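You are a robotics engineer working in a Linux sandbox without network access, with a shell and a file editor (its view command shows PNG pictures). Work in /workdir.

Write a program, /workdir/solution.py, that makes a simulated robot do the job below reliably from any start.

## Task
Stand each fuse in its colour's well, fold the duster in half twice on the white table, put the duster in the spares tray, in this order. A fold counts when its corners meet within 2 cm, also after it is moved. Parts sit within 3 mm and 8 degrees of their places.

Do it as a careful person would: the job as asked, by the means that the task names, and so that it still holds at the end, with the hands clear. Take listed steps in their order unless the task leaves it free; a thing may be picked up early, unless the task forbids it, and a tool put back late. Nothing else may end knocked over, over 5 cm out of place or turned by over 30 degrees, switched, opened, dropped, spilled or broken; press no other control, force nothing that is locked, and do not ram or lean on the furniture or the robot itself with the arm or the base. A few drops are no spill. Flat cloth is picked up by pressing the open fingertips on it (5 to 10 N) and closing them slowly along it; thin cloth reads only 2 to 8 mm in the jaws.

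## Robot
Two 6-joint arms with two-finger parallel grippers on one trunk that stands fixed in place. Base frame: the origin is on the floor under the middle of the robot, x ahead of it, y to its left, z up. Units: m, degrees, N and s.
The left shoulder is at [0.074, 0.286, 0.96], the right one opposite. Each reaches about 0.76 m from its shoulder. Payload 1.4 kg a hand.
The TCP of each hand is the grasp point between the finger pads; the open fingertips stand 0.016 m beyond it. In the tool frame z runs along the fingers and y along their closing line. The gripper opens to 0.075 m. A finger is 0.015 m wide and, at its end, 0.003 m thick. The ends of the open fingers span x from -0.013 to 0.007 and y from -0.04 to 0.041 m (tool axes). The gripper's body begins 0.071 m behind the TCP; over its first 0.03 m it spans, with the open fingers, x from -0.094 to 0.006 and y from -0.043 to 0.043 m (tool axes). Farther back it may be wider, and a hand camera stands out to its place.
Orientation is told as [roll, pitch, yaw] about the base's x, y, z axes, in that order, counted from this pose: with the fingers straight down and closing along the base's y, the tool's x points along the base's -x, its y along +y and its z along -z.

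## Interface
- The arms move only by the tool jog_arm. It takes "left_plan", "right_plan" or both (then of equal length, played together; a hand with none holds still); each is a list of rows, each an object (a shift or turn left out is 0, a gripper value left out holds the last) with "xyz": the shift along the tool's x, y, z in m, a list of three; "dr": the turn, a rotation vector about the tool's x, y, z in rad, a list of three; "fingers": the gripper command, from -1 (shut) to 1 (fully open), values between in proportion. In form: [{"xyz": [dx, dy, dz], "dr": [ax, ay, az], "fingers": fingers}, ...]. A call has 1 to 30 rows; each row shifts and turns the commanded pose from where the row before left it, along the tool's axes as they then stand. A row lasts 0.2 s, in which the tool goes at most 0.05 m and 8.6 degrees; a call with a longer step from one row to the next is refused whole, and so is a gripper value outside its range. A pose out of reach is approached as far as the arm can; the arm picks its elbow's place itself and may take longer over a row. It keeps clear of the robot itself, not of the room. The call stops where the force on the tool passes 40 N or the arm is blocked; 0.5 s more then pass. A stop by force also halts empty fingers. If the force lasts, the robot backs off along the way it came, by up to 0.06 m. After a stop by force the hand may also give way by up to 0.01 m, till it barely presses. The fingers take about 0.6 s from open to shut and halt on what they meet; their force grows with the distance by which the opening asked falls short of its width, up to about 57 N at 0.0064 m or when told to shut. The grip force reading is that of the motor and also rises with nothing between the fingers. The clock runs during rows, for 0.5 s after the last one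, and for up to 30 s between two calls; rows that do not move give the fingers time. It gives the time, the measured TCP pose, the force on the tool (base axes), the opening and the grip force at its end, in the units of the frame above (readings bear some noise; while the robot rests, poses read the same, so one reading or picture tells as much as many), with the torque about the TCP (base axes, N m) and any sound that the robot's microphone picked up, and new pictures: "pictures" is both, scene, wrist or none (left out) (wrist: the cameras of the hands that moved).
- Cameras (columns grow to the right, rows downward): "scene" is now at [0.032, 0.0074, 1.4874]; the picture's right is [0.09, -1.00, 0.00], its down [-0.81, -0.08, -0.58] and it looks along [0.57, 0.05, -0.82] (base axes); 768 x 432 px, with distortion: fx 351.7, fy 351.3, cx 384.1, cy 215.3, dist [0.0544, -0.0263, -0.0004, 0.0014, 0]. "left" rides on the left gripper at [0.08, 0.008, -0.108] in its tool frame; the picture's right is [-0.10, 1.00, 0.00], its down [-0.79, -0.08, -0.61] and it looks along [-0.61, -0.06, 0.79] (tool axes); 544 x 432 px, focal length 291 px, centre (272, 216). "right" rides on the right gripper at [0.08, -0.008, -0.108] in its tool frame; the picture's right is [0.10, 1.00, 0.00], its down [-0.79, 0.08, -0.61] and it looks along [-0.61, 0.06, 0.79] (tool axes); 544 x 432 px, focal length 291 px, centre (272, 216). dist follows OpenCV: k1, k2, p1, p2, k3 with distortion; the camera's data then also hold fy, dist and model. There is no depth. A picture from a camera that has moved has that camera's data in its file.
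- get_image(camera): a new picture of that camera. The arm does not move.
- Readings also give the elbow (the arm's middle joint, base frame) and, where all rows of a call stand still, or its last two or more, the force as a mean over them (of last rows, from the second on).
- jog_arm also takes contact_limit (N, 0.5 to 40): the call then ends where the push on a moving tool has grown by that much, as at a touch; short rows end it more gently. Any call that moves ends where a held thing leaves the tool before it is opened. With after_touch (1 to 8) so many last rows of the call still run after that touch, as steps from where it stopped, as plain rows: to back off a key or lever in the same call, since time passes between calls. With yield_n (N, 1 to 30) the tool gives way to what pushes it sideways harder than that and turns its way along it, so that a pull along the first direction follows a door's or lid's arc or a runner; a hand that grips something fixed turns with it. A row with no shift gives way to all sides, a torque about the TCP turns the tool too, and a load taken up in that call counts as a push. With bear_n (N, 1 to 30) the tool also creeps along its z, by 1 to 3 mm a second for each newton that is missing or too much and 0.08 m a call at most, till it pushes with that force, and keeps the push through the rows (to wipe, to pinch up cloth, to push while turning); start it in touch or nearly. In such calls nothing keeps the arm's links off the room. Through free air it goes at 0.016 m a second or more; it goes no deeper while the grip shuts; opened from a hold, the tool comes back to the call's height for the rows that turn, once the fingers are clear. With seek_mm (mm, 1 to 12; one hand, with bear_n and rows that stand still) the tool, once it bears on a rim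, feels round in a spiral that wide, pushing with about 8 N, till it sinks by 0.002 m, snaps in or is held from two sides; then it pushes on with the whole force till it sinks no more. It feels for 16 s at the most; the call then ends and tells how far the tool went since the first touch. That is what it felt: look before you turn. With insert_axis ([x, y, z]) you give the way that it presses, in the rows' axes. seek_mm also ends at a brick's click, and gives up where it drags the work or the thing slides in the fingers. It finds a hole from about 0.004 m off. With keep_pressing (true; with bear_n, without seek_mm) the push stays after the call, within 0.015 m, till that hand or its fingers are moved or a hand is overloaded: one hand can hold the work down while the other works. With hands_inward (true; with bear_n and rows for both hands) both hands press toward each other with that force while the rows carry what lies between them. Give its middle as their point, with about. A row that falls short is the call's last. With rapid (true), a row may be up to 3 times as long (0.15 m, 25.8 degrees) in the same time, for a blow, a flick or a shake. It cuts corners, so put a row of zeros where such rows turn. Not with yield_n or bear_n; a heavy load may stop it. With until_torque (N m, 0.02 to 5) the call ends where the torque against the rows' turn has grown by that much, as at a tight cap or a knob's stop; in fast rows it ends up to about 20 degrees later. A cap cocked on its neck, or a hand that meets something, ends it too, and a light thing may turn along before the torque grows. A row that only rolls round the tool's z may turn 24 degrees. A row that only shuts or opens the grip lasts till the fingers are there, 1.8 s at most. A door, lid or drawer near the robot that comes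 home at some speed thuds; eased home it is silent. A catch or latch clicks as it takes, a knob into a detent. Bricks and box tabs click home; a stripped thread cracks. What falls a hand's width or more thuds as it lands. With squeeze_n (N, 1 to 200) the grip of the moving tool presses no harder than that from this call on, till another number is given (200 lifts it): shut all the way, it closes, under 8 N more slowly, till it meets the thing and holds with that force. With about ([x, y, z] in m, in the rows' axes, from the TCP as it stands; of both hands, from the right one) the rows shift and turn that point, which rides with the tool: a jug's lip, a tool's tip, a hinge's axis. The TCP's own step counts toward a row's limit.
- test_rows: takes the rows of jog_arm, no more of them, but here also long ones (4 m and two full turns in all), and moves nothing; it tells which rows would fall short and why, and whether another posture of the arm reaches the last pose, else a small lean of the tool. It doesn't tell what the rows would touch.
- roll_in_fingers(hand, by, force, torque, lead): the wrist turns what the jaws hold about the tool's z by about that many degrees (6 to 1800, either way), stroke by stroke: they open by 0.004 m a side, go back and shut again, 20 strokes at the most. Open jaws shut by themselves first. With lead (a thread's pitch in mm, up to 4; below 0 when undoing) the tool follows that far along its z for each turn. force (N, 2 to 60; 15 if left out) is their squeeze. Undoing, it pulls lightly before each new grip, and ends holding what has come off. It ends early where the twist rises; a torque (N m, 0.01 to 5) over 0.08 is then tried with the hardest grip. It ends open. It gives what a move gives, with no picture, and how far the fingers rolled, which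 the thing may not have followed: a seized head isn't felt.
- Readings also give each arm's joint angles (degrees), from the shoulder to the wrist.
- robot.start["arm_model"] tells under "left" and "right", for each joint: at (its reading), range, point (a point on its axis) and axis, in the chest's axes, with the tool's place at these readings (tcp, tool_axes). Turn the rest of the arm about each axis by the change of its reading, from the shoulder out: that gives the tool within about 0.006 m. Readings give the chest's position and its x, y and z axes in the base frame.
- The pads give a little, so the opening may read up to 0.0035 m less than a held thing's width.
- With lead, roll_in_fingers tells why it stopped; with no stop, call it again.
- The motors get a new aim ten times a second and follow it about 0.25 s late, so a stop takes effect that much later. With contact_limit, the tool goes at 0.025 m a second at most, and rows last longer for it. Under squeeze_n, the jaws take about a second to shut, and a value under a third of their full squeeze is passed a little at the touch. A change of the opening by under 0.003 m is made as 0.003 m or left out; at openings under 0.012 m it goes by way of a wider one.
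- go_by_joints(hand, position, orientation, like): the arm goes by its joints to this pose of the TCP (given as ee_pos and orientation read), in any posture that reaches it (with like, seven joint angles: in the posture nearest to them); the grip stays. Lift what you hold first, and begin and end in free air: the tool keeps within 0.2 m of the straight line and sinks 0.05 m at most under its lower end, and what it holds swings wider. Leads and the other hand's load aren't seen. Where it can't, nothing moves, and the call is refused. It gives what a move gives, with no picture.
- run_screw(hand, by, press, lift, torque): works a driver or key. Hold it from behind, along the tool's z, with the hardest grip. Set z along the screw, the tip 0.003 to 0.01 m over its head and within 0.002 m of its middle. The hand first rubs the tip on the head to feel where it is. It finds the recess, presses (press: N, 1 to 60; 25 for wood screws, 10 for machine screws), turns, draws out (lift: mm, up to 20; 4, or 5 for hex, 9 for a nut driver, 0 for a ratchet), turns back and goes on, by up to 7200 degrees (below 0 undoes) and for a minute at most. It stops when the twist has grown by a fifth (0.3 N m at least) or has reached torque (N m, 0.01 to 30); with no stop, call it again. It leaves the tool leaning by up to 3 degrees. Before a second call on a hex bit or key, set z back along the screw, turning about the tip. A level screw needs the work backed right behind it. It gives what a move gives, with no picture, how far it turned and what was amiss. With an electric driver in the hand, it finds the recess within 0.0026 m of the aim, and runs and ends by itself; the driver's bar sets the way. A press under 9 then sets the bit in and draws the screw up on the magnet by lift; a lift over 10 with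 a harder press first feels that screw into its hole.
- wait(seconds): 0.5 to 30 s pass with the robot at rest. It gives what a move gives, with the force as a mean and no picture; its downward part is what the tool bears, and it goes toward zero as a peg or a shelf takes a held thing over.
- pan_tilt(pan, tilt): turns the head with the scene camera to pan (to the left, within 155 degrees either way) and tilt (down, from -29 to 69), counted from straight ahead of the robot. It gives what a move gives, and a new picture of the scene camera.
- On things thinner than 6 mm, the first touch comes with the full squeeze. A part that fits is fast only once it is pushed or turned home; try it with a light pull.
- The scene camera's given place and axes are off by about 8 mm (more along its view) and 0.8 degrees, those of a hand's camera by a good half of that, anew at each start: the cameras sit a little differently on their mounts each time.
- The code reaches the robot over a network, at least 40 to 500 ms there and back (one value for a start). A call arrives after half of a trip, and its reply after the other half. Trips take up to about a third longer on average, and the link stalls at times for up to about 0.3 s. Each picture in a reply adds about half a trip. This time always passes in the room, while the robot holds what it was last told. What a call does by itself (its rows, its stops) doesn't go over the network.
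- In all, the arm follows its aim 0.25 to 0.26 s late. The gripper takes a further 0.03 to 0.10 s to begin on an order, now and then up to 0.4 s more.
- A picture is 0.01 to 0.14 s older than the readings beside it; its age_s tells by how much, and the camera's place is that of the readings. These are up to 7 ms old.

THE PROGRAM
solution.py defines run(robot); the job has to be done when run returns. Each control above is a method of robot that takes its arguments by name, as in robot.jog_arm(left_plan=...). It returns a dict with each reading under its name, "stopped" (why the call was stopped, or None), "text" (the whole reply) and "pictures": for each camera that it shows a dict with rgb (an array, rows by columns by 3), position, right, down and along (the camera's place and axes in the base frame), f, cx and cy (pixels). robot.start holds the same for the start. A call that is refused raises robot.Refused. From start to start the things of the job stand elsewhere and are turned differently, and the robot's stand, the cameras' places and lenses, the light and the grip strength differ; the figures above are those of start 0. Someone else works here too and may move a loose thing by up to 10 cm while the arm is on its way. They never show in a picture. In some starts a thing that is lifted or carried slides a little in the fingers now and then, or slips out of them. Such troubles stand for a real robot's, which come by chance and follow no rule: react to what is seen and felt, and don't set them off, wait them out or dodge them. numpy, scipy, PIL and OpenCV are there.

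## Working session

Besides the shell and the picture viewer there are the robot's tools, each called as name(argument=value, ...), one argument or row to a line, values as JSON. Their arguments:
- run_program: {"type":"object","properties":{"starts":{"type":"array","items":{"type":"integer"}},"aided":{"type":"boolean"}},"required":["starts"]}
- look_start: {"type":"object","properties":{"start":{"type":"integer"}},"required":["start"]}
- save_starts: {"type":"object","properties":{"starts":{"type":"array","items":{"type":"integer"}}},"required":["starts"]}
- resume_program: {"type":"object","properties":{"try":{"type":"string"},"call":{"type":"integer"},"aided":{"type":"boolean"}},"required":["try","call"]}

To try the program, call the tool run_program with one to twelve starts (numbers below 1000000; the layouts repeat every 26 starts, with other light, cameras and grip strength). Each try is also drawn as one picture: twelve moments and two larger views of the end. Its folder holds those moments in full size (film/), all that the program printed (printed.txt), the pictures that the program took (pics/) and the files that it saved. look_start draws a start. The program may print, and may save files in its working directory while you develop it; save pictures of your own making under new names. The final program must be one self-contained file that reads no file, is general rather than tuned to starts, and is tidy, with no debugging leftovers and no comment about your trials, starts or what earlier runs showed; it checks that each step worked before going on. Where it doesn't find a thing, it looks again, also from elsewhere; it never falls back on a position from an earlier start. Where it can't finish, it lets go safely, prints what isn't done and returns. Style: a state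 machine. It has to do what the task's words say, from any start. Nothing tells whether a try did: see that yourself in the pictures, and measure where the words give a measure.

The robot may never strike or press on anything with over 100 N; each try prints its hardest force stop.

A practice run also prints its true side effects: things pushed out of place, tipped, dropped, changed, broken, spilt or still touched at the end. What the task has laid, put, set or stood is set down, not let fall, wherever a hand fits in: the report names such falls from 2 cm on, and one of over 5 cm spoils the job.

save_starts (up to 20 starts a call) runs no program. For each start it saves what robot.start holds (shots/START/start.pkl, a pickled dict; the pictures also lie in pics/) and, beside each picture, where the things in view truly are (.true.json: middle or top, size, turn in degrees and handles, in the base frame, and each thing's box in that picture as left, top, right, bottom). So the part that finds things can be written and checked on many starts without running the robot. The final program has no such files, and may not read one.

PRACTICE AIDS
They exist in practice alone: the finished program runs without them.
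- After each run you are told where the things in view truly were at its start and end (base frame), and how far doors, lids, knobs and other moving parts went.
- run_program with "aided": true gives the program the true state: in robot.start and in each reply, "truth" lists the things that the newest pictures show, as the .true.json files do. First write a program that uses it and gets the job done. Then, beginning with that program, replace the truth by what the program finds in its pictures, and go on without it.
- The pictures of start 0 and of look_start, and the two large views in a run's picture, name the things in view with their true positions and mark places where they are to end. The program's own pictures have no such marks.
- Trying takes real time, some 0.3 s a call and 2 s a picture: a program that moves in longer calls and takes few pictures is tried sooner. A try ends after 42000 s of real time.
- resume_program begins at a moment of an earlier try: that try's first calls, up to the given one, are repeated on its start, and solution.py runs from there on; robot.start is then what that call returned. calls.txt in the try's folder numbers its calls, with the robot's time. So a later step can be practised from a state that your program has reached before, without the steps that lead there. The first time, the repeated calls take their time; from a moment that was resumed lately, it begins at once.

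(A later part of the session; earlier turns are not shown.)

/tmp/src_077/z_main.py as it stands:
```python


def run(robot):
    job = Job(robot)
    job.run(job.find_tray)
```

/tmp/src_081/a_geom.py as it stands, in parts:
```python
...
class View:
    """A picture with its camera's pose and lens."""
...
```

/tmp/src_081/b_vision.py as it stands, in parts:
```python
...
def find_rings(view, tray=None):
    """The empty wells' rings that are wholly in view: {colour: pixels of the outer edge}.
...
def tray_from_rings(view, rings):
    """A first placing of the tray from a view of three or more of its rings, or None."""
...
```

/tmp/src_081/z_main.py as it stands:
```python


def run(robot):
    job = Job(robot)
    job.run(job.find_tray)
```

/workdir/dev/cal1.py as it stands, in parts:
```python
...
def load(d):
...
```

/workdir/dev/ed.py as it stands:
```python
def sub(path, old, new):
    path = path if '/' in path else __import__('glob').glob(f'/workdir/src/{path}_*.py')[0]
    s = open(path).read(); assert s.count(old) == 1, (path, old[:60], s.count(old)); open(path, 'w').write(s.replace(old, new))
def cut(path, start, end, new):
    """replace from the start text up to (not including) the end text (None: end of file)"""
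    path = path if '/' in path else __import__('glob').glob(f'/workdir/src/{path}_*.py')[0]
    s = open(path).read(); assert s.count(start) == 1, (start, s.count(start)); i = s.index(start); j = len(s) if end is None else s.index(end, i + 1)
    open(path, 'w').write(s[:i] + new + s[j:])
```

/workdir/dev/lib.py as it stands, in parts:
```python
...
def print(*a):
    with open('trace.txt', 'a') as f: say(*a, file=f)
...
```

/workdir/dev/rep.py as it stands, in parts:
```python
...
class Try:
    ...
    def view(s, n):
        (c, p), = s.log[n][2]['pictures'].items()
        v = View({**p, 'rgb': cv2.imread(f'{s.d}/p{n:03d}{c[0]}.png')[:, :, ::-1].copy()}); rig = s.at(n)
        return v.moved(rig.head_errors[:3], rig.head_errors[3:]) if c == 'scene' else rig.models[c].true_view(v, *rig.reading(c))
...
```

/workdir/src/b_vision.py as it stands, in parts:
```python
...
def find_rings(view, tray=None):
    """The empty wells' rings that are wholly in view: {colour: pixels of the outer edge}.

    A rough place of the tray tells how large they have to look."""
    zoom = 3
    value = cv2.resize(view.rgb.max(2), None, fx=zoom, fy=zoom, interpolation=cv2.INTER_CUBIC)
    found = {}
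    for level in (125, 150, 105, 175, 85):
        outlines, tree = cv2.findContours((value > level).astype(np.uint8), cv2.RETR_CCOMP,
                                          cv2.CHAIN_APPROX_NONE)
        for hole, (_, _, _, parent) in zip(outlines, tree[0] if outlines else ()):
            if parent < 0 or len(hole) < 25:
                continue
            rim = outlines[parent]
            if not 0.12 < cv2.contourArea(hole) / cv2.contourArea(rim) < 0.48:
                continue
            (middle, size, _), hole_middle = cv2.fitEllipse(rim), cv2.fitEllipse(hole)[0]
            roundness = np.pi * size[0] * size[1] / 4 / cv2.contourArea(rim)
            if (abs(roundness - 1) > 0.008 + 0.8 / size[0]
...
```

```bash
cd /workdir && cat src/e_job.py | sed -n 1,260p; cat runs/082_start1231/calls.txt | cut -c1-110; cat runs/082_start1231/states.txt; ls runs/082_start1231/pics
```

```text
# ------------------------------------------------------------------------------------- the job

# Views of the wells for calibrating: yaw, lean to the left, distance, slant.
RING_VIEWS = {'right': ((0, 0, 0.28, 17), (55, 0, 0.24, 17), (95, 0, 0.25, 17), (-55, 0, 0.24, 17),
                        (0, 16, 0.24, 17), (0, -16, 0.24, 17)),
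              'left': ((-60, 0, 0.42, 24), (-110, 0, 0.34, 24), (-70, 0, 0.30, 20), (-15, 0, 0.34, 24))}
# Where to look for a fuse, from the middle well: ahead, to the left.
SEARCH_PLACES = ((-0.09, 0), (-0.09, -0.14), (0.03, -0.14), (0.02, 0), (-0.09, 0.16), (0.05, 0.22),
                 (0.16, 0), (-0.05, 0.36))
FUSE_OPENING = 0.042

# The first fold (m): how far inside its corner each hand pinches, and how far behind and to the
# left of the free corner it comes down, so that the held corner falls onto that.
EDGE_PINCH = {'left': 0.045, 'right': 0.034}
EDGE_INSET, EDGE_SHIFT = {'left': 0.016, 'right': 0.01}, -0.013
# The second fold (ahead, to the left, up): where the left hand pinches, from the strip's far right
# corner, and where the fingertips come down, from its near left corner.
CREASE_PINCH = (-0.022, 0.045)
LANDING = {'left': (0.15, -0.057, 0.031), 'right': (0.042, -0.043, 0.022)}
HOLD, RELEASE = 0.02, (110, 0.016)
# The folded duster: where it is held down, from its near right corner; how deep it is gripped.
SQUARE_PIN, SQUARE_BITE = (0.075, 0.115), 0.036
# The least that layers of the duster read in the jaws.
TWO_LAYERS, FOUR_LAYERS = 0.0022, 0.0032


def fuse_hold(fuse, axes):
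    """The TCP for gripping a fuse: as deep as its well lets the fingers go, or the ground."""
    hold = fuse.middle + 0.0085 * UP if fuse.lies else fuse.top - 0.017 * UP
    return hold + axes @ [0.004, 0.0, 0.001]


class Job:
    """The state machine. Each state is a method that does a step and returns the next state."""

    def __init__(self, robot):
        self.rig, self.tries = Rig(robot), collections.Counter()
        self.tray = None
        self.loose, self.seated = {}, set()     # the fuses on the table; the colours in their wells
        self.fuse = self.held = None            # the fuse in work, and as it sits in the tool's axes
        self.grasp = None                       # the tool's axes for picking it up and for its well
        self.bench = self.place = None          # where the first and the second fold are made
        self.duster = self.corners = None       # its near right corner, and the corners to be taken
        self.pinches, self.yaws = {}, {}        # how the hands took the cloth, and how they carry it
        self.span = None                        # between the hands, with the held edge taut
        self.felt = {}                          # the table's height as each hand has felt it
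        self.refolds = []                       # what each repeat of the first fold adds to the inset
        self.folds, self.stowed = 0, False

    def run(self, state):
        while state:
            try:
                state = state()
            except (Trouble, self.rig.robot.Refused) as trouble:
                print('Stopped:', trouble)
                state = None if state == self.give_up else self.give_up
        steps = {'stand the fuses in their wells': len(self.seated) == len(COLOURS),
                 'fold the duster twice': self.folds == 2, 'put the duster in the tray': self.stowed}
        to_do = [step for step, done in steps.items() if not done]
        print('Not done: ' + '; '.join(to_do) if to_do else 'The job is done.')

    def attempt(self, what, limit):
        self.tries[what] += 1
        if self.tries[what] > limit:
            raise Trouble(f'could not {what}')
        return self.tries[what]

    def level(self, height):
        return self.tray.table + height

    def park(self, hands=HANDS):
        """Take hands out of the head's view, but not beyond the ends of the table."""
        right = self.tray.origin[1] - 0.15 if self.tray else -0.38
        places = {'left': np.array([0.27, 0.46, 0.96]), 'right': np.array([0.27, max(right, -0.48), 0.96])}
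        away = {hand: (places[hand], tool(0)) for hand in hands
                if np.linalg.norm(self.rig.pose(hand)[0] - places[hand]) > 0.03}
        if away:
            self.rig.travel(away, self.level(0.14) if self.tray else 0.94)

    def turn_head(self, attempt):
        """Look another way, differently at each attempt."""
        pan, tilt = self.rig.robot.start['head pan, tilt']
        self.rig.robot.pan_tilt(pan=pan + (-20, 10, -8)[attempt % 3],
                                tilt=min(tilt + (4, -6)[attempt % 2], 68))

    def give_up(self):
        """Set down what the hands hold, let go and draw back."""
        for hand in HANDS:
            if self.tray and 0.001 < self.rig.opening(hand) < 0.025:
                position, axes = self.rig.pose(hand)
                self.rig.move({hand: [(at_level(position, self.level(0.02)), axes)]}, contact_limit=4)
            self.rig.grip([hand], FUSE_OPENING)
        self.park()

    # -------------------------------------------------------------------------- calibration

    def find_tray(self):
        attempt = self.attempt('find the tray', 6)
        self.tray = None
        self.park()
        self.rig.grip(HANDS, FULL_OPENING)
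        if attempt > 1:
            self.turn_head(attempt)
        view = self.rig.picture('scene')
        self.tray = tray_from_rings(view, find_rings(view))
        return self.calibrate if self.tray else self.find_tray

    def calibrate(self):
        rig, shots, tips, whole = self.rig, [], {}, None
        scene = rig.picture('scene')
        for hand in ('right', 'left'):
            for yaw, lean, distance, slant in RING_VIEWS[hand]:
                pose = viewpoint(hand, self.tray.origin, tool(yaw, lean, 90), distance,
                                 self.level(0.13), slant)
                if pose:
                    rig.travel({hand: pose}, self.level(0.13))
                    view = rig.picture(hand)
                    rings = find_rings(view, self.tray)
                    shots.append((hand, view, *rig.reading(hand), rings))
                    if len(rings) == len(COLOURS):
                        whole = whole or tray_from_rings(view, rings)
            bare = self.tray.point(-0.02, 0.27 + 0.05 * (hand == 'left'), 0.14)
            rig.travel({hand: within_reach(hand, bare, tool(self.tray.yaw))}, self.level(0.13))
            view, (position, axes) = rig.picture(hand), rig.reading(hand)
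            self.park([hand])
            ground = np.max([view.rgb] + [shot[1].rgb for shot in shots if shot[0] == hand], 0)
            pixels = fingertip_pixels(ground, view.project(position + OPEN_APEXES @ axes.T))
            if pixels is not None:
                tips[hand] = view, position, axes, pixels
        if whole is None or len(tips) < 2:
            return self.find_tray
        models, head_errors, tray, misfit = calibrate(
            [shot for shot in shots if shot[4]], tips, (scene, find_rings(scene, whole)), whole)
        note('calibrated', misfit, [len(shot[4]) for shot in shots], tray.origin, tray.yaw)
        if misfit > 2.5:
            return self.find_tray
        rig.models, rig.head_errors, self.tray = models, head_errors, tray
        return self.survey_fuses

    # -------------------------------------------------------------------------------- fuses

    def seat(self, colour):
        """A fuse as it stands in its well."""
        well = self.tray.well(colour)
        return Fuse(colour, at_level(well, self.level(WELL_FLOOR + FUSE_LENGTH / 2)), UP, well[2])

    def is_seated(self, view, colour, least=0.21):
        seat = self.seat(colour)
        seen = seat.fitted(view, 0.003 * np.eye(3)[:2], reaches=(3, 2))
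        hole = view.sample(self.tray.well(colour) + circle(0.5 * WELL_RADIUS, 8)[0])
        return (colour_name(hole) == colour and seen.support(view) > least
                and gap(seen.middle, seat.middle) < 0.005)

    def note_fuses(self, view, middle, half, wanted=COLOURS, fallen=False):
        """Take note of the fuses round about a place that stand on the table, and, if asked, of
        those that have fallen over or onto the tray; tells their colours."""
        kinds = [(find, height, ground) for ground in (0, WELL_TOP)
                 for find, height in ((standing_fuses, FUSE_LENGTH), (lying_fuses, FUSE_RADIUS))]
        seen = [(support, fuse) for find, height, ground in (kinds if fallen else kinds[:1])
                for support, fuse in find(view, at_level(middle, self.level(ground + height)), half)
                if support > 0.38 and fuse.colour in set(wanted) - self.seated
                and self.tray.ground(fuse.middle) == ground and self.tray.over_table(fuse.middle)]
        note('  fuses', [(s, f.colour, f.lies, f.middle) for s, f in seen] if fallen else '')
        found = {fuse.colour: fuse for _, fuse in sorted(seen, key=lambda entry: entry[0])}
        self.loose.update(found)
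        return set(found)

    def missing(self):
        return set(COLOURS) - self.seated - set(self.loose)

    def survey_fuses(self):
        """See from the head which fuses are in their wells and where the others are."""
        self.park()
        view = self.rig.look('scene')
        self.tray = locate_tray(view, self.tray) or self.tray
        self.seated = {colour for colour in COLOURS if self.is_seated(view, colour)}
        self.note_fuses(view, self.tray.point(0, 0.05), 0.36)
        note('survey', self.seated, {c: f.middle for c, f in self.loose.items()})
        return self.search_fuses if self.missing() else self.choose_fuse

    def search_fuses(self):
        """Look for the fuses that the head doesn't see with the right hand's camera."""
        attempt = self.attempt('find all the fuses', 14)
        for depth, left in SEARCH_PLACES:
            target = self.tray.point(depth, left)
            poses = [viewpoint('right', target, tool(yaw), 0.28, self.level(0.13), 20)
                     for yaw in np.roll((0, 45, -45, 80), 1 - attempt)]
            if any(poses) and self.missing():
                self.rig.travel({'right': next(filter(None, poses))}, self.level(0.13))
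                view = self.rig.look('right')
                self.seated |= {colour for colour in self.missing() if self.is_seated(view, colour, 0.27)}
                self.note_fuses(view, target, 0.25, self.missing(), fallen=True)
        if set(self.loose) - self.seated or not self.missing():
            return self.choose_fuse
        self.turn_head(attempt)
        return self.survey_fuses

    def obstacles(self, colour):
        """The middles of the fuses other than this one."""
        others = [fuse for c, fuse in self.loose.items() if c != colour]
        return np.array([fuse.middle for fuse in others + [self.seat(c) for c in self.seated]]
                        ).reshape(-1, 3)

    def plan_grasp(self, fuse):
        """The cost, and the tool axes for picking a fuse up and for standing it in its well."""
        others = self.obstacles(fuse.colour)
        yaws = wrapped(heading(fuse.axis) + np.array([0, 180])) if fuse.lies else range(-90, 121, 10)

        def cost(fuse, yaw, lean, opening):
            axes = tool(yaw, lean)
            position = fuse_hold(fuse, axes)
            if not (reachable('right', position, axes) and reachable('right', position + 0.06 * UP, axes)):
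                return np.inf
            ahead, aside = Frame(fuse.middle, yaw).local(others)
            room = np.hypot(np.maximum(np.abs(ahead - 0.008) - 0.02, 0),
                            np.maximum(np.abs(aside) - opening / 2 - 0.012, 0)) - FUSE_RADIUS
            return 6000 * max(0, 0.012 - room.min(initial=1)) + 0.1 * abs(yaw - 10)

        best = np.inf, None, None
        for lean in range(-36, 45, 4):
            picks = {yaw: cost(fuse, yaw, lean, FUSE_OPENING) for yaw in yaws}
            puts = {yaw: cost(self.seat(fuse.colour), yaw, lean, 0.034) + 0.2 * abs(yaw - self.tray.yaw)
                    for yaw in range(-60, 91, 10)}
            pick, put = min(picks, key=picks.get), min(puts, key=puts.get)
            total = picks[pick] + puts[put] + max(lean, -2 * lean) + 10 * max(0, lean - 32, -20 - lean)
            if total < best[0]:
                best = total, tool(pick, lean), tool(put, lean)
        return best

    def choose_fuse(self):
        self.loose = {colour: fuse for colour, fuse in self.loose.items() if colour not in self.seated}
        if not self.loose:
            return self.choose_places
        costs = {colour: self.plan_grasp(fuse)[0] + 200 * self.tray.clearance(fuse.middle)
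                 + 40 * self.tries[f'pick up the {colour} fuse'] for colour, fuse in self.loose.items()}
        self.fuse = self.loose[min(costs, key=costs.get)]
        return self.approach_fuse

    def approach_fuse(self):
        """Hover over the fuse and see it from close by, till it is where the hand goes down."""
        rig, colour = self.rig, self.fuse.colour
        self.attempt(f'pick up the {colour} fuse', 10)
        cost, *self.grasp = self.plan_grasp(self.fuse)
        if cost == np.inf:
            raise Trouble(f'the {colour} fuse is out of reach')
        hover = fuse_hold(self.fuse, self.grasp[0]) + (0.08 if self.fuse.lies else 0.06) * UP, self.grasp[0]
        rig.travel({'right': hover}, self.level(0.11), opening=FUSE_OPENING)
        view = rig.look('right')
        del self.loose[colour]
        if not (colour in self.note_fuses(view, self.fuse.middle, 0.13)
                or self.note_fuses(view, self.fuse.middle, 0.13, [colour], fallen=True)):
            return self.search_fuses
        moved, self.fuse = gap(self.fuse.middle, self.loose[colour].middle), self.loose[colour]
        note('fuse', colour, self.fuse.middle, 'moved', moved)
        return self.approach_fuse if moved > 0.012 else self.grasp_fuse

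    def grasp_fuse(self):
        rig, axes = self.rig, self.grasp[0]
        position = fuse_hold(self.fuse, axes)
        rig.arrive({'right': (position + 0.04 * UP, axes)})
1 3.8 s jog_arm
2 4.7 s jog_arm
3 4.8 s get_image
4 5.7 s jog_arm
5 6.9 s pan_tilt
6 7.1 s get_image
7 8.1 s jog_arm
8 9.4 s pan_tilt
9 9.5 s get_image
10 10.5 s jog_arm
11 12.0 s pan_tilt
12 12.1 s get_image
13 13.1 s jog_arm
14 14.4 s pan_tilt
15 14.6 s get_image
16 15.6 s jog_arm
17 16.8 s pan_tilt
18 17.0 s get_image
19 18.4 s jog_arm
20 19.4 s jog_arm
0 find_tray eJy1UvtzE1UUTptSSooPKlhBEatY0wItFdTyckHEB6HRrorro4bN7k03drPJt3uXEmS17ZjWVEenqKMyUtCOPzCidZx2GFHJzD1/mN7dTfkDZNwfMvfce77H+U6mWrUNiUSiUHTMHHf1KhIBWtLaOnnH3SLz0GoYZdtmBi+WHS91vOw7nLkpJAO01bBORbvWFvVK6PpshLPLZY+hI8AGrV2WHtM5M5Eycrm8X7R50cnlUh7jKXSOYWMNd6m4O+Io+BJ2TzY6W8w2cW/MN+7qXgWb4iLPHMNCV1xUbN1guC8b6Zi+J51hc1ZbLyuj7DrM9bAlLitFCZPT3B+gOxKo6pMeHgiwNaq8iu5gWyxdYDbHgwEeioAuK5Rt08P2MTwcacbljkwiHo6XJ+Vwj9T9AD3p6KpUNpnt4dEAj6UjQpsVOHZqHfJ4zC2NhM94fLRvGr0BnohbLN0xkbZ2RgTMdcvSeZ/h+KVKdSAnR2EDJV8mp7sy5lTOZYbcBXd9Q4bYH7elHDN+xa5MoobdhoSZzPBSMi95SGGP1hLGh4FIw9blHoYwOIu9Kobm8KSKfelMS0buY3+T0OTVisQ9pbWGUw/j6fonc3hGxXA6k4y4DuNANps9+Y/8op9MguNgvm7t0c4k/v8Phyzp/rCKIxzP5v18tBy3OG5xKFYU79EAx9JW2lKsPmufn/e1zuiPpZu5ZsLPWf1WlNZxS0bwvIoTYQTtNbxgDYdj7P0vtl4Mbb2k4mWOk3ktKa/0YgmZAKfkftcER0LBrIpXQsFkDa/Ggr2yWyyJiwdbRsTHtKBQ/ay4Ja5sGxSXFVoVf9AlMU9/M1pWMBrKqCpe43g9v0b7Rkh7WsWbEW0mOQstJq5IYvqFU52+E0t0i5ZFQyz2i5XTWddXxBe0IOa305+0KBaUFF28cOIcfIVu0Fdi5SgtUUMKiqtila5pE7TSLRo76LKo7+qkK2JBNNYmF5+KZWnyG5qKBfBWaPFtFe9wvJufxdiay/dClzkVZ5pp63eQdj7UMFSYHExqFOSymyrjoYqlotiM+P1YpUei2rs2KzRL39PXym62lX7UuulL0ajStd6hDnGdflUwEdLaKkoczu10yyFjRQVup+vGnL7kTIrFMTFDv8Wz06WN4nP6gZb2i7qsFugvuumIGwdETaEZk64P0tW28EV820s/ndoUJUyLo+JnGeHvPWJGmaCb57sOuaIme+bFyhbxmVzHophWKmJVNPqOhAgZsRf65Cp8jrNy/Mk1q+dCq1UV55sRf3AHEV8INQIVH3J8JDWmfH8O0wP/AhY67l0=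 0.0
3 find_tray eJy1kv9TFGUcxw9OUE/IssKSVDSpA+3UoBSBFtMKvDhlE9lSOvfbsRd7u/fefTa6bA3Fg6jJvjDjQE5jM41jWUnfMLUvN/M8f1g9u3sQTb810/5ws5/PPp/3+/15PTdZK62PxWK5vKVliSOXEPNRk5TqeI84ed1FrarapqmrJG9bbuKI7VlEdxKI+1gjNVYnW4iht4TTdekat4x6EWulNaEE763LhHKmbbs61vtISPW8dHWZ6Bo2qNms4uVNkrey2YSrkwQaRtFYxn0iNoYaOY+P3Z8J3w3d1PBApDfmyG4Rm6JC0S3VwINRUTRlVcdDmdBH81weGA9npLW8Um3H0h0XTVFZzPMxvuRmH4+EBiV5wsWjPraElVuULTRH1jndJHjMx9Zw0NFztqm52DaK7aFnVLakY9FyxJ7gy+2Y9XzsTIatgq3ppovHfexKhoKmniNoldbx18NOYTD4jCeG2i7gSR/J6IghWxrajNZQQHccmydvVy2vUCylsnwVPVXwODnZ4ZgTWUdX+RURx1M5xN3RsYSlRV+xJx0r4ymVj2m66iY4L/6SQEqqCfBhb+hhyvwe9mPfNPaLeHoGHSI6k+madEMZz1QFNVIq8rlnpdpg64M4MPveDA6K6Eqm46FWDw5lMpljf/In/EnHCLqVWSMlnY39/w96DJ6+V8RzBILiKeHlOPkxg6DPCPEe9vF80mgz+ox2o9NTPGlD+MeStWyV8BFjtxHSOmpwBC+IeDFAUF/GS0ZXsMa+/xKrP4g1IOIYQVqR4rwl5wt42cdg0mhdNswEhsdFnAgM42UMRYY7+Okt8jD96vQY+0To6+jtofP0Evtc2LOTXaU3B9kCuyVADBxeEXGSYFhZVjwVKI6IkELFdHwar0aaY1yTfdzafKqZVdgirbC7hC2iv2YTrdBPD5yh19i9XnpZ2OxFXWG4dttRej04K7Bvmw6dYFca6JRA51eOcom/+8lkF/2MTbI/Amm8FiQ7LeIMwagyjdeXw2WDcGdFyFW+ShStP4i2JNNf4qDzpsCusG/OsZ/Y1+wyfV8Ypx+eZ4tD9Fd6iSe9Qz9gU0qO/jzCi9teH/tSqSutehWgBt6aCJ0gx73H+LVX3Y3APS/ijSrs8ci9lbun6F26QKdYeZzzthLsNp0bGGXztOLG2J1d9CabC4CbgXRBhEVgrwAvBqoQ4awAdyNdk+uOsKuszH5ojJCfbGfXYt0b40IvnVO66dRW+pEwXO3RStt29j37jd0IkXc20d+P0+t0waUVYeU0rXSs6p9n9+gSu8WWqtRJEM8T8SbBBN/8reWEpSDh2yLOVam/E+Ub+Ad1fpursdPKKu5CjH5Bfxyn3+2lFwV649/UubkfmJ8X8S7BJDe/4HkzuJj6Cw4JNGQ= 4.7
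6 find_tray eJy1kv9TFGUcxw9OUE/IssKSVDSpA+3UoBSBFtMKvDhlE9lSOvfbsRd7u/fefTa6bA3Fg6jJvjDjQE5jM41jWUnfMLUvN/M8f1g9u3sQTb810/5ws5/PPp/3+/15PTdZK62PxWK5vKVliSOXEPNRk5TqeI84ed1FrarapqmrJG9bbuKI7VlEdxKI+1gjNVYnW4iht4TTdelat4x6EWulNaEE763LhHKmbbs61vtISPW8dHWZ6Bo2qNms4uVNkrey2YSrkwQaRtFYxn0iNoYaOY+P3Z8J3w3d1PBApDfmyG4Rm6JC0S3VwINRUTRlVcdDmdBH81weGA9npLW8Um3H0h0XTVFZzPMxvuRmH4+EBiV5wsWjPraElVuULTRH1jndJHjMx9Zw0NFztqm52DaK7aFnVLakY9FyxJ7gy+2Y9XzsTIatgq3ppovHfexKhoKmniNoldbx18NOYTD4jCeG2i7gSR/J6IghWxrajNZQQHccmydvVy2vUCylsnwVPVXwODnZ4ZgTWUdX+RURx1M5xN3RsYSlRV+xJx0r4ymVj2m66iY4L/6SQEqqCfBhb+hhyvwe9mPfNPaLeHoGHSI6k+madEMZz1QFNVIq8rlnpdpg64M4MPveDA6K6Eqm46FWDw5lMpljf/In/EnHCLqVWSMlnY39/w96DJ6+V8RzBILiKeHlOPkxg6DPCPEe9vF80mgz+ox2o9NTPGlD+MeStWyV8BFjtxHSOmpwBC+IeDFAUF/GS0ZXsMa+/xKrP4g1IOIYQVqR4rwl5wt42cdg0mhdNswEhsdFnAgM42UMRYY7+Okt8jD96vQY+0To6+jtofP0Evtc2LOTXaU3B9kCuyVADBxeEXGSYFhZVjwVKI6IkELFdHwar0aaY1yTfdzafKqZVdgirbC7hC2iv2YTrdBPD5yh19i9XnpZ2OxFXWG4dttRej04K7Bvmw6dYFca6JRA51eOcom/+8lkF/2MTbI/Amm8FiQ7LeIMwagyjdeXw2WDcGdFyFW+ShStP4i2JNNf4qDzpsCusG/OsZ/Y1+wyfV8Ypx+eZ4tD9Fd6iSe9Qz9gU0qO/jzCi9teH/tSqSutehWgBt6aCJ0gx73H+LVX3Y3APS/ijSrs8ci9lbun6F26QKdYeZzzthLsNp0bGGXztOLG2J1d9CabC4CbgXRBhEVgrwAvBqoQ4awAdyNdk+uOsKuszH5ojJCfbGfXYt0b40IvnVO66dRW+pEwXO3RStt29j37jd0IkXc20d+P0+t0waUVYeU0rXSs6p9n9+gSu8WWqtRJEM8T8SbBBN/8reWEpSDh2yLOVam/E+Ub+Ad1fpursdPKKu5CjH5Bfxyn3+2lFwV649/UubkfmJ8X8S7BJDe/4HkzuJj6CxQlNGU= 5.7
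9 find_tray eJy1kv9TFGUcxw9OUE/IssKSVDSpA+3UoBSBFtMKvDhlE9lSOvfbsRd7u/fefTa6bA3Fg6jJvjDjQE5jM41jWUnfMLUvN/M8f1g9u3sQTb810/5ws5/PPp/3+/15PTdZK62PxWK5vKVliSOXEPNRk5TqeI84ed1FrarapqmrJG9bbuKI7VlEdxKI+1gjNVYnW4iht4TTdem4W0a9iLXSmlCC99ZlQjnTtl0d630kpHpeurpMdA0b1GxW8fImyVvZbMLVSQINo2gs4z4RG0ONnMfH7s+E74Zuangg0htzZLeITVGh6JZq4MGoKJqyquOhTOijeS4PjIcz0lpeqbZj6Y6Lpqgs5vkYX3Kzj0dCg5I84eJRH1vCyi3KFpoj65xuEjzmY2s46Og529RcbBvF9tAzKlvSsWg5Yk/w5XbMej52JsNWwdZ008XjPnYlQ0FTzxG0Suv462GnMBh8xhNDbRfwpI9kdMSQLQ1tRmsooDuOzZO3q5ZXKJZSWb6Knip4nJzscMyJrKOr/IqI46kc4u7oWMLSoq/Yk46V8ZTKxzRddROcF39JICXVBPiwN/QwZX4P+7FvGvtFPD2DDhGdyXRNuqGMZ6qCGikV+dyzUm2w9UEcmH1vBgdFdCXT8VCrB4cymcyxP/kT/qRjBN3KrJGSzsb+/wc9Bk/fK+I5AkHxlPBynPyYQdBnhHgP+3g+abQZfUa70ekpnrQh/GPJWrZK+Iix2whpHTU4ghdEvBggqC/jJaMrWGPff4nVH8QaEHGMIK1Icd6S8wW87GMwabQuG2YCw+MiTgSG8TKGIsMd/PQWeZh+dXqMfSL0dfT20Hl6iX0u7NnJrtKbg2yB3RIgBg6viDhJMKwsK54KFEdESKFiOj6NVyPNMa7JPm5tPtXMKmyRVthdwhbRX7OJVuinB87Qa+xeL70sbPairjBcu+0ovR6cFdi3TYdOsCsNdEqg8ytHucTf/WSyi37GJtkfgTReC5KdFnGGYFSZxuvL4bJBuLMi5CpfJYrWH0RbkukvcdB5U2BX2Dfn2E/sa3aZvi+M0w/Ps8Uh+iu9xJPeoR+wKSVHfx7hxW2vj32p1JVWvQpQA29NhE6Q495j/Nqr7kbgnhfxRhX2eOTeyt1T9C5doFOsPM55Wwl2m84NjLJ5WnFj7M4uepPNBcDNQLogwiKwV4AXA1WIcFaAu5GuyXVH2FVWZj80RshPtrNrse6NcaGXzinddGor/UgYrvZopW07+579xm6EyDub6O/H6XW64NKKsHKaVjpW9c+ze3SJ3WJLVeokiOeJeJNggm/+1nLCUpDwbRHnqtTfifIN/IM6v83V2GllFXchRr+gP47T7/bSiwK98W/q3NwPzM+LeJdgkptf8LwZXEz9BRpBNGY= 8.1
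12 find_tray eJy1kv9TFGUcxw8OUE/IssKSVDSvDrRTg1IEWkwr8OKUTWRL6dxvx17s7d1799nosiUUD6Im+8KMAzmNzTSOZSV9w9S+3Mzz/GH17O5BNP3WTPvDzX4++3ze7/fn9dxUrbQhEolkc5aWIbZcQsRDTUKq5z1i53QHtapaME1dJbmC5cSOFlyL6HYMUQ91UlN1spUYemswXZ+qc8poELFOqgskeG99OpAzCwVHxwYPMamBl44uE13DRjWTUdycSXJWJhNzdBJD4yiayrhPxKZAI+vysfvTwbuhmxoeCPXGbNkpYnNYKLqlGngwLIqmrOp4KB34aK7DA+PhtLSOV2rBtnTbQXNYFnN8jC+5xcMjgUFJnnDwqIetQeUUZQstoXVWNwke87AtGLT1bMHUHGwfxY7AMyxbU5FwOVKY4MvtnHM97EoErXxB000Hj3vYnQgETT1LEJfW89cjdn7Q/4wnhtou4EkPifCIIVsa2ox4IKDbdoEnb1ctN18sJTN8FT2Zdzk52eaYYxlbV/kVEdtVOcQ94bGYpYVfsTcVKeMplY9puurEOC/+EkNSqvHxYV/gYcr8Hg5g/wwOiHh6Fh0iOhOpmlRjGc9UBTVSKvK5Z6Vaf+tDODj33iwOiehKpKKBVg8Op9Pp43/yJ/hJRQi6lTkjKZ2L/P8PegyevlfEcwSC4irB5di5MYOgzwjwHvHwfMJoM/qMdqPTVVxpY/DHkrVMlfBRY48R0DpmcAQviHjRR9BQxktGl7/G/v8Sq9+PNSDiOEFKkaK8JefyeNnDYMKIrximfcMTIk76htEyhkLDnfz0VnmYfnVmjH0i9HX09tAFeol9Luzdxa7Sm4Nskd0SIPoOr4g4RTCsrCie9hVHREiBYio6g1dDzTGuyT6Ot5xuYRW2RCvsLmFL6K/ZTCv004Nn6TV2r5deFra4YVcYrt1+jF73zwrs2+bDJ9mVRjot0IXVo1zi734i0UU/Y1PsD18ar/nJzog4SzCqzOD1lXAZP9w5EXKVrxJG6/ejLcv0lyjogimwK+yb8+wn9jW7TN8XxumHk2xpiP5KL/Gkd+gHbFrJ0p9HeHHb7WNfKvWlNa8CVN9bE6ETZLn3GL/2qrvhu+dEvFGFPR66x7l7kt6li3Salcc5byvGbtP5gVG2QCtOhN3ZTW+yeR+46UvnRVgEhVXgRV8VIuxV4E6oa3LdEXaVldkPTSHyU+3sWqR7U1TopfNKN53eRj8Shqs9Wmnbwb5nv7EbAfLOZvr7CXqdLjq0IqyeppWONf1Jdo8us1tsuUqd+PFcEW8STPDN31pJWPITvi3ifJX6O2G+gX9Q57e5FjutrOEuROgX9Mdx+t0+elGgN/5NnZt7vvmkiHcJprj5BdedxcXkXyBdNGc= 10.5
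15 find_tray eJy1kv9TFGUcxw9OUE/IssKSVDSpA+3UoBSBFtMKvDhlE9lSOvfbsRd7u/fefTa6bA3Fg6jJvjDjQE5jM41jWUnfMLUvN/M8f1g9u3sQTb810/5ws5/PPp/3+/15PTdZK62PxWK5vKVliSOXEPNRk5TqeI84ed1FrarapqmrJG9bbuKI7VlEdxKI+1gjNVYnW4iht4TTdek6t4x6EWulNaEE763LhHKmbbs61vtISPW8dHWZ6Bo2qNms4uVNkrey2YSrkwQaRtFYxn0iNoYaOY+P3Z8J3w3d1PBApDfmyG4Rm6JC0S3VwINRUTRlVcdDmdBH81weGA9npLW8Um3H0h0XTVFZzPMxvuRmH4+EBiV5wsWjPraElVuULTRH1jndJHjMx9Zw0NFztqm52DaK7aFnVLakY9FyxJ7gy+2Y9XzsTIatgq3ppovHfexKhoKmniNoldbx18NOYTD4jCeG2i7gSR/J6IghWxrajNZQQHccmydvVy2vUCylsnwVPVXwODnZ4ZgTWUdX+RURx1M5xN3RsYSlRV+xJx0r4ymVj2m66iY4L/6SQEqqCfBhb+hhyvwe9mPfNPaLeHoGHSI6k+madEMZz1QFNVIq8rlnpdpg64M4MPveDA6K6Eqm46FWDw5lMpljf/In/EnHCLqVWSMlnY39/w96DJ6+V8RzBILiKeHlOPkxg6DPCPEe9vF80mgz+ox2o9NTPGlD+MeStWyV8BFjtxHSOmpwBC+IeDFAUF/GS0ZXsMa+/xKrP4g1IOIYQVqR4rwl5wt42cdg0mhdNswEhsdFnAgM42UMRYY7+Okt8jD96vQY+0To6+jtofP0Evtc2LOTXaU3B9kCuyVADBxeEXGSYFhZVjwVKI6IkELFdHwar0aaY1yTfdzafKqZVdgirbC7hC2iv2YTrdBPD5yh19i9XnpZ2OxFXWG4dttRej04K7Bvmw6dYFca6JRA51eOcom/+8lkF/2MTbI/Amm8FiQ7LeIMwagyjdeXw2WDcGdFyFW+ShStP4i2JNNf4qDzpsCusG/OsZ/Y1+wyfV8Ypx+eZ4tD9Fd6iSe9Qz9gU0qO/jzCi9teH/tSqSutehWgBt6aCJ0gx73H+LVX3Y3APS/ijSrs8ci9lbun6F26QKdYeZzzthLsNp0bGGXztOLG2J1d9CabC4CbgXRBhEVgrwAvBqoQ4awAdyNdk+uOsKuszH5ojJCfbGfXYt0b40IvnVO66dRW+pEwXO3RStt29j37jd0IkXc20d+P0+t0waUVYeU0rXSs6p9n9+gSu8WWqtRJEM8T8SbBBN/8reWEpSDh2yLOVam/E+Ub+Ad1fpursdPKKu5CjH5Bfxyn3+2lFwV649/UubkfmJ8X8S7BJDe/4HkzuJj6CyZ5NGg= 13.1
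18 find_tray eJy1kv9TFGUcxw9OUE/IssKSVDSpA+3UoBSBFtMKvDhlE9lSOvfbsRd7u/fefTa6bA3Fg6jJvjDjQE5jM41jWUnfMLUvN/M8f1g9u3sQTb810/5ws5/PPp/3+/15PTdZK62PxWK5vKVliSOXEPNRk5TqeI84ed1FrarapqmrJG9bbuKI7VlEdxKI+1gjNVYnW4iht4TTdel6t4x6EWulNaEE763LhHKmbbs61vtISPW8dHWZ6Bo2qNms4uVNkrey2YSrkwQaRtFYxn0iNoYaOY+P3Z8J3w3d1PBApDfmyG4Rm6JC0S3VwINRUTRlVcdDmdBH81weGA9npLW8Um3H0h0XTVFZzPMxvuRmH4+EBiV5wsWjPraElVuULTRH1jndJHjMx9Zw0NFztqm52DaK7aFnVLakY9FyxJ7gy+2Y9XzsTIatgq3ppovHfexKhoKmniNoldbx18NOYTD4jCeG2i7gSR/J6IghWxrajNZQQHccmydvVy2vUCylsnwVPVXwODnZ4ZgTWUdX+RURx1M5xN3RsYSlRV+xJx0r4ymVj2m66iY4L/6SQEqqCfBhb+hhyvwe9mPfNPaLeHoGHSI6k+madEMZz1QFNVIq8rlnpdpg64M4MPveDA6K6Eqm46FWDw5lMpljf/In/EnHCLqVWSMlnY39/w96DJ6+V8RzBILiKeHlOPkxg6DPCPEe9vF80mgz+ox2o9NTPGlD+MeStWyV8BFjtxHSOmpwBC+IeDFAUF/GS0ZXsMa+/xKrP4g1IOIYQVqR4rwl5wt42cdg0mhdNswEhsdFnAgM42UMRYY7+Okt8jD96vQY+0To6+jtofP0Evtc2LOTXaU3B9kCuyVADBxeEXGSYFhZVjwVKI6IkELFdHwar0aaY1yTfdzafKqZVdgirbC7hC2iv2YTrdBPD5yh19i9XnpZ2OxFXWG4dttRej04K7Bvmw6dYFca6JRA51eOcom/+8lkF/2MTbI/Amm8FiQ7LeIMwagyjdeXw2WDcGdFyFW+ShStP4i2JNNf4qDzpsCusG/OsZ/Y1+wyfV8Ypx+eZ4tD9Fd6iSe9Qz9gU0qO/jzCi9teH/tSqSutehWgBt6aCJ0gx73H+LVX3Y3APS/ijSrs8ci9lbun6F26QKdYeZzzthLsNp0bGGXztOLG2J1d9CabC4CbgXRBhEVgrwAvBqoQ4awAdyNdk+uOsKuszH5ojJCfbGfXYt0b40IvnVO66dRW+pEwXO3RStt29j37jd0IkXc20d+P0+t0waUVYeU0rXSs6p9n9+gSu8WWqtRJEM8T8SbBBN/8reWEpSDh2yLOVam/E+Ub+Ad1fpursdPKKu5CjH5Bfxyn3+2lFwV649/UubkfmJ8X8S7BJDe/4HkzuJj6CyyVNGk= 15.6
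000_left.json
000_left.png
000_right.json
000_right.png
000_scene.json
000_scene.png
003_scene.json
003_scene.png
005_scene.json
005_scene.png
006_scene.json
006_scene.png
008_scene.json
008_scene.png
009_scene.json
009_scene.png
011_scene.json
011_scene.png
012_scene.json
012_scene.png
014_scene.json
014_scene.png
015_scene.json
015_scene.png
017_scene.json
017_scene.png
018_scene.json
018_scene.png
```

View /workdir/runs/082_start1231/p003s.png

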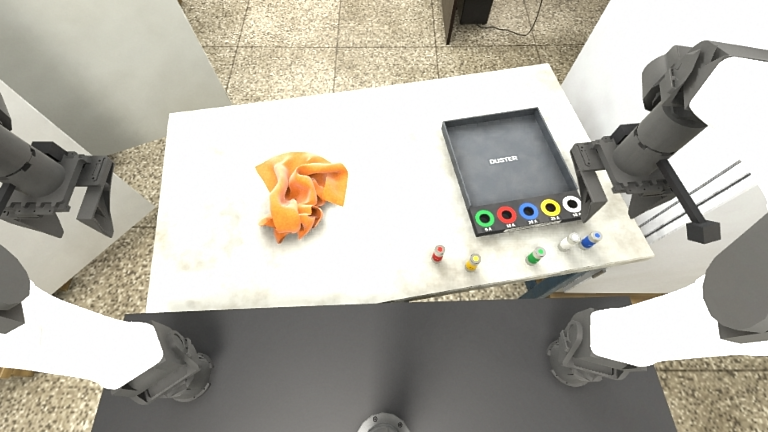

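```bash
cd /workdir && cat dev/rep.py | head -80; cat dev/build.py; ls shots | wc -l; ls dev
```

```text
"""Offline access to a try: T = Try(run, start); T.view(n), T.corners(n), T.tips(hand, n), T.job(state)"""
import glob, re, pickle, sys, os
src = ''.join(open(f).read() for f in sorted(glob.glob('/workdir/src/[a-y]_*.py'))) + open('/workdir/dev/wrap.py').read()
exec(src, globals())
def note(*a): pass
class Try:
    def __init__(s, run, start):
        s.d = f'/workdir/runs/{int(run):03d}_start{start}'; s.start = start; s.run = run
        s.log = pickle.load(open(s.d + '/log.pkl', 'rb')); s.trace = open(s.d + '/trace.txt').read(); s.lines = s.trace.split('\n')
        s.states = [l.split() for l in open(s.d + '/states.txt')]
        s.rig = Rig.__new__(Rig); s.rig.__dict__.update(_load(s.states[-1][2])[2])
    def job(s, name, k=0):
        j = Job.__new__(Job); j.__dict__.update(_load([r for r in s.states if r[1] == name][k][2])[1]); j.rig = s.rig; return j
    def at(s, n):
        r = {}
        for k in range(max(1, n - 6), n + 1): r.update(s.log.get(k, (0, 0, {}))[2])
        s.rig.reply = r; return s.rig
    def view(s, n):
        (c, p), = s.log[n][2]['pictures'].items()
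        v = View({**p, 'rgb': cv2.imread(f'{s.d}/p{n:03d}{c[0]}.png')[:, :, ::-1].copy()}); rig = s.at(n)
        return v.moved(rig.head_errors[:3], rig.head_errors[3:]) if c == 'scene' else rig.models[c].true_view(v, *rig.reading(c))
    def corners(s, n):
        for k in range(n, 0, -1):
            for t in s.log.get(k, (0, 0, {}))[2].get('truth') or []:
                if t['name'] == 'duster': return np.array(t['own_corners'])
    def pics(s, pattern, cam='', nth=0):
        """Pictures before and after the line."""
        i = [i for i, l in enumerate(s.lines) if re.search(pattern, l)][nth]
        P = [(j, int(m[1])) for j, l in enumerate(s.lines) for m in [re.match(r'\s*#(\d+) pic ' + cam, l)] if m]
        return [n for j, n in P if j < i], [n for j, n in P if j > i]
def tries(*runs):
    for run in runs:
        for d in sorted(glob.glob(f'/workdir/runs/{int(run):03d}_start*'), key=lambda d: int(d.split('start')[-1])):
            if os.path.exists(d + '/log.pkl'): yield Try(run, int(d.split('start')[-1]))
mm = lambda v: np.round(1e3 * np.asarray(v, float)).astype(int)
def mosaic(ims, cols, scale=1, path='/tmp/a.png'):
    h, w = max(i.shape[0] for i in ims), max(i.shape[1] for i in ims); out = np.zeros((h * -(-len(ims) // cols), w * cols, 3), np.uint8)
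    for k, im in enumerate(ims): out[k // cols * h:k // cols * h + im.shape[0], k % cols * w:k % cols * w + im.shape[1]] = im
    cv2.imwrite(path, cv2.resize(out[:, :, ::-1], None, fx=scale, fy=scale, interpolation=cv2.INTER_AREA if scale < 1 else cv2.INTER_CUBIC))
"""build.py [final] | [resume=RUN:CALL] [start=state] [stop=state] [extra=file]"""
import sys,glob,re,ast,pickle
opt=dict((a.split('=',1)+[''])[:2] for a in sys.argv[1:])
parts=[open(f).read() for f in sorted(glob.glob('/workdir/src/[a-y]_*.py'))]
src=''.join(parts)
if 'final' in opt:
    src+=open('/workdir/src/z_main.py').read()
    drop=set()
    for n in ast.walk(ast.parse(src)):
        if isinstance(n,ast.Expr) and isinstance(n.value,ast.Call) and getattr(n.value.func,'id','')=='note': drop|=set(range(n.lineno,n.end_lineno+1))
    src=''.join(l for i,l in enumerate(src.splitlines(True),1) if i not in drop)
else:
    if 'extra' in opt: src+=''.join('\n'+open('/workdir/dev/'+f+'.py').read() for f in opt['extra'].split(','))
    blobs={}
    for item in filter(None,opt.get('resume','').split(',')):
        r,c=item.split(':'); d=(glob.glob(f'/workdir/runs/{r}') or glob.glob(f'/workdir/runs/{r}*'))[0]
        rows=[l.split() for l in open(d+'/states.txt')]
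        row=[x for x in rows if (x[0]==c or x[1]==c)][-1 if c.isdigit() else 0]; call=int(row[0])
        L=pickle.load(open(d+'/log.pkl','rb')); call=max([k for k in L if k<=call and 'clock' in L[k][2]] or [call]); key=L[call][2]['clock'] if call in L else float(row[3])
        blobs[key]=(call,row[2]); print('resume',d[9:],'call',call,row[1])
    src+=open('/workdir/dev/wrap.py').read()+f"\nRESUME={blobs!r}\nSTART_STATE={opt.get('start')!r}\nSTOP_STATE={opt.get('stop')!r}\nVARIANT={opt.get('v')!r}\n"
compile(src,'solution.py','exec'); open('/workdir/solution.py','w').write(src); print(len(src.splitlines()),'lines')
27
al2.sh
all.sh
at.py
balls.py
base0.py
blk.py
build.py
cal1.py
cal2.py
cal3.py
cal4.py
cal5.py
calls.py
chain.py
cmp.sh
e1.py
e2.py
e3.py
e4.py
e5.py
ed.py
f1.py
f10.py
f11.py
f12.py
f13.py
f14.py
f15.py
f16.py
f17.py
f18.py
f19.py
f2.sh
f20.py
f21.py
f22.py
f3.sh
f4.py
f5.py
f6.py
f7.py
f8.py
f9.py
fin.py
g1.py
g2.py
g3.py
grid.py
h1.py
h2.py
last2.sh
lib.py
mk.sh
mock.py
mos.py
off.py
plan2.py
rep.py
show.sh
sq.py
sum.py
t1.py
t2.py
t3.py
t4.py
t5.py
t6.py
t7.py
t8.py
t_held.py
trays.pkl
two.sh
w1.py
w2.py
w3.py
wrap.py
x0.py
x1.py
x10.py
x2.py
x3.py
x4.py
x5.py
x6.py
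x7.py
x8.py
x9.py
y0.py
y1.py
y2.py
y3.py
y4.py
ytr.py
```

```bash
cd /workdir && cat > dev/r1.py <<'E'
exec(open('/workdir/dev/rep.py').read())
T=Try(82,1231)
for n in (3,6,9,12,15,18):
    v=T.view(n); r=find_rings(v); print(n,list(r), tray_from_rings(v,r))
    zoom=3
    value = cv2.resize(v.rgb.max(2), None, fx=zoom, fy=zoom, interpolation=cv2.INTER_CUBIC)
    if n==3:
      cv2.imwrite('/tmp/a.png',cv2.resize(v.rgb[180:250,460:600,::-1],None,fx=7,fy=7,interpolation=cv2.INTER_CUBIC))
      for level in (125, 150, 105, 175, 85):
        outlines, tree = cv2.findContours((value > level).astype(np.uint8), cv2.RETR_CCOMP, cv2.CHAIN_APPROX_NONE)
        for hole, (_, _, _, parent) in zip(outlines, tree[0] if outlines else ()):
            if parent<0 or len(hole)<25: continue
            m=hole[:,0].mean(0)/3
            if 470<m[0]<590 and 195<m[1]<225:
                rim=outlines[parent]
                (middle, size, _), hm = cv2.fitEllipse(rim), cv2.fitEllipse(hole)[0]
                print(level,m.round(),round(cv2.contourArea(hole) / cv2.contourArea(rim),2), round(np.pi * size[0] * size[1] / 4 / cv2.contourArea(rim),3), round(0.008 + 0.8 / size[0],3), value[int(hm[1]),int(hm[0])])
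E
python dev/r1.py
```

```text
3 ['yellow', 'green'] None
125 [485. 218.] 0.25 1.046 0.023 46
125 [507. 215.] 0.2 1.038 0.022 45
125 [529. 211.] 0.19 1.027 0.022 41
125 [550. 207.] 0.22 1.042 0.023 38
125 [572. 204.] 0.23 1.041 0.024 33
150 [485. 218.] 0.3 1.061 0.024 46
150 [507. 215.] 0.24 1.043 0.023 45
150 [528. 211.] 0.24 1.041 0.023 41
150 [550. 207.] 0.27 1.002 0.024 38
150 [572. 204.] 0.26 1.051 0.024 33
105 [572. 204.] 0.21 1.039 0.024 33
105 [538. 222.] 0.0 1.217 0.009 140
105 [552. 220.] 0.0 1.217 0.009 231
105 [485. 218.] 0.0 1.217 0.009 46
105 [507. 215.] 0.0 1.217 0.009 45
105 [529. 211.] 0.0 1.217 0.009 41
105 [550. 207.] 0.0 1.217 0.009 38
105 [542. 200.] 0.0 1.217 0.009 103
105 [495. 218.] 0.0 1.217 0.009 112
175 [485. 218.] 0.37 1.0 0.025 46
175 [507. 215.] 0.29 1.057 0.024 45
175 [529. 211.] 0.3 1.06 0.023 41
175 [550. 207.] 0.3 1.002 0.025 38
175 [572. 204.] 0.29 1.061 0.024 33
85 [571. 219.] 0.0 1.052 0.009 49
85 [485. 218.] 0.0 1.052 0.009 46
85 [572. 215.] 0.0 1.052 0.009 92
85 [507. 215.] 0.0 1.052 0.009 42
85 [564. 209.] 0.0 1.052 0.009 85
85 [529. 211.] 0.0 1.052 0.009 38
85 [589. 214.] 0.0 1.052 0.009 98
85 [550. 207.] 0.0 1.052 0.009 38
85 [561. 203.] 0.0 1.052 0.009 87
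85 [572. 204.] 0.0 1.052 0.009 33
85 [576. 196.] 0.0 1.052 0.009 89
6 ['green', 'yellow'] None
9 ['green'] None
12 ['green', 'white'] None
15 ['white', 'red'] None
18 ['green', 'yellow'] None
```

View /tmp/a.png

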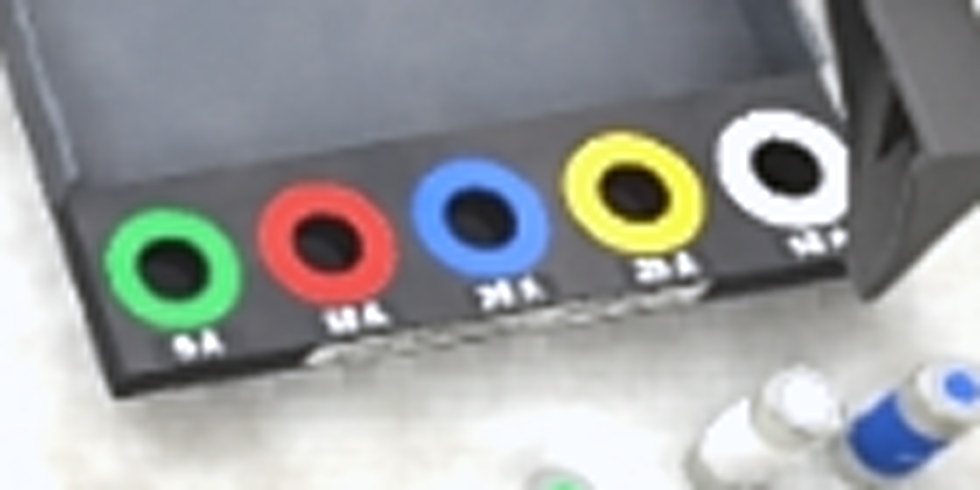

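```bash
cd /workdir && cat > dev/r2.py <<'E'
exec(open('/workdir/dev/rep.py').read())
import json, collections
cnt=collections.Counter(); seen=set(); bad=[]
for d in sorted(glob.glob('/workdir/runs/0[4-9]*_start*'))[::-1]:
    s=int(d.split('start')[-1])
    if s in seen: continue
    P=sorted(glob.glob(d+'/pics/00[2-5]_scene.png'))
    if not P: continue
    seen.add(s)
    p=json.load(open(P[0][:-3]+'json'))
    v=View({**p,'rgb':cv2.imread(P[0])[:,:,::-1].copy()})
    r=find_rings(v); t=tray_from_rings(v,r)
    cnt[len(r), t is not None]+=1
    if len(r)<4 or t is None: bad.append((d[14:],len(r),int(np.percentile(v.rgb.max(2)[100:300,200:560],75))))
print(sorted(cnt.items())); print(bad)
E
cat runs/082_start1231/pics/003_scene.json | head -c 600; echo; grep -n "class View" -A22 src/a_geom.py; time python dev/r2.py
```

```text
{"position": [0.0205, -0.0023, 1.4757], "right": [-0.0345, -0.9994, 0.0], "down": [-0.8979, 0.031, -0.4391], "along": [0.4388, -0.0151, -0.8984], "f": 354.4, "cx": 384.1, "cy": 215.3, "fy": 354.0, "dist": [0.0544, -0.0263, -0.0004, 0.0014, 0], "model": "radial", "age_s": 0.046}
160:class View:
161-    """A picture with its camera's pose and lens."""
162-
163-    def __init__(self, picture):
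164-        self.rgb, self.edges = balanced(picture['rgb']), None
165-        self.position = np.array(picture['position'], float)
166-        u, _, vt = np.linalg.svd(np.array([picture[k] for k in ('right', 'down', 'along')]).T)
167-        self.axes = u @ vt
168-        self.focal = np.array([picture['f'], picture.get('fy', picture['f'])])
169-        self.centre = np.array([picture['cx'], picture['cy']]) - 0.5
170-        self.dist = np.array(picture.get('dist', np.zeros(5)), float)
171-
172-    def moved(self, shift, rotation, pivot=None):
173-        pivot = self.position if pivot is None else pivot
174-        other, matrix = copy.copy(self), turn(rotation)
175-        other.position = pivot + shift + matrix @ (self.position - pivot)
176-        other.axes = matrix @ self.axes
177-        return other
178-
179-    def distorted(self, n):
180-        k1, k2, p1, p2, k3 = self.dist
181-        x, y = n[..., 0], n[..., 1]
182-        r2 = np.minimum(x * x + y * y, 2.0)
[((2, False), 9), ((3, True), 33), ((4, True), 81), ((5, True), 132)]
[('082_start1231', 2, 255), ('082_start1200', 3, 184), ('081_start1167', 3, 213), ('081_start1161', 3, 220), ('081_start1061', 3, 218), ('078_start1060', 2, 217), ('078_start1055', 3, 210), ('077_start970', 3, 222), ('077_start967', 2, 228), ('077_start937', 3, 217), ('076_start888', 3, 219), ('075_start872', 3, 214), ('074_start810', 3, 190), ('073_start798', 3, 252), ('073_start794', 3, 186), ('069_start710', 3, 213), ('069_start707', 2, 221), ('069_start688', 3, 225), ('068_start629', 2, 219), ('068_start625', 2, 183), ('067_start603', 3, 211), ('067_start578', 3, 230), ('066_start558', 2, 251), ('066_start554', 3, 219), ('066_start551', 2, 223), ('066_start547', 2, 190), ('065_start498', 3, 233), ('064_start455', 3, 207), ('064_start449',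 3, 222), ('064_start442', 3, 219), ('063_start424', 3, 196), ('063_start421', 3, 240), ('063_start396', 3, 225), ('062_start382', 3, 220), ('062_start378', 3, 217), ('062_start373', 3, 216), ('062_start370', 3, 242), ('053_start344', 3, 228), ('053_start343', 3, 220), ('052_start331', 3, 220), ('052_start317', 3, 216), ('050_start219', 3, 209)]
real	0m29.921s
user	0m20.939s
sys	0m3.688s
```

```bash
cd /workdir && cat > /tmp/e.py <<'E'
from ed import *
sub('b', """    value = cv2.resize(view.rgb.max(2), None, fx=zoom, fy=zoom, interpolation=cv2.INTER_CUBIC)
    found = {}
    for level in (125, 150, 105, 175, 85):
        outlines, tree = cv2.findContours((value > level).astype(np.uint8), cv2.RETR_CCOMP,
                                          cv2.CHAIN_APPROX_NONE)
""", """    value, chroma = (cv2.resize(image, None, fx=zoom, fy=zoom, interpolation=cv2.INTER_CUBIC)
                     for image in (view.rgb.max(2), np.ptp(view.rgb, axis=2)))
    masks = [value > level for level in (125, 150, 105, 175, 85, 205)]
    found = {}
    for mask in masks + [chroma > level for level in (70, 100, 45)]:
        outlines, tree = cv2.findContours(mask.astype(np.uint8), cv2.RETR_CCOMP, cv2.CHAIN_APPROX_NONE)
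""")
E
PYTHONPATH=dev python /tmp/e.py; time python dev/r2.py
```

```text
[((4, True), 40), ((5, True), 215)]
[]
real	0m37.950s
user	0m28.666s
sys	0m6.675s
```

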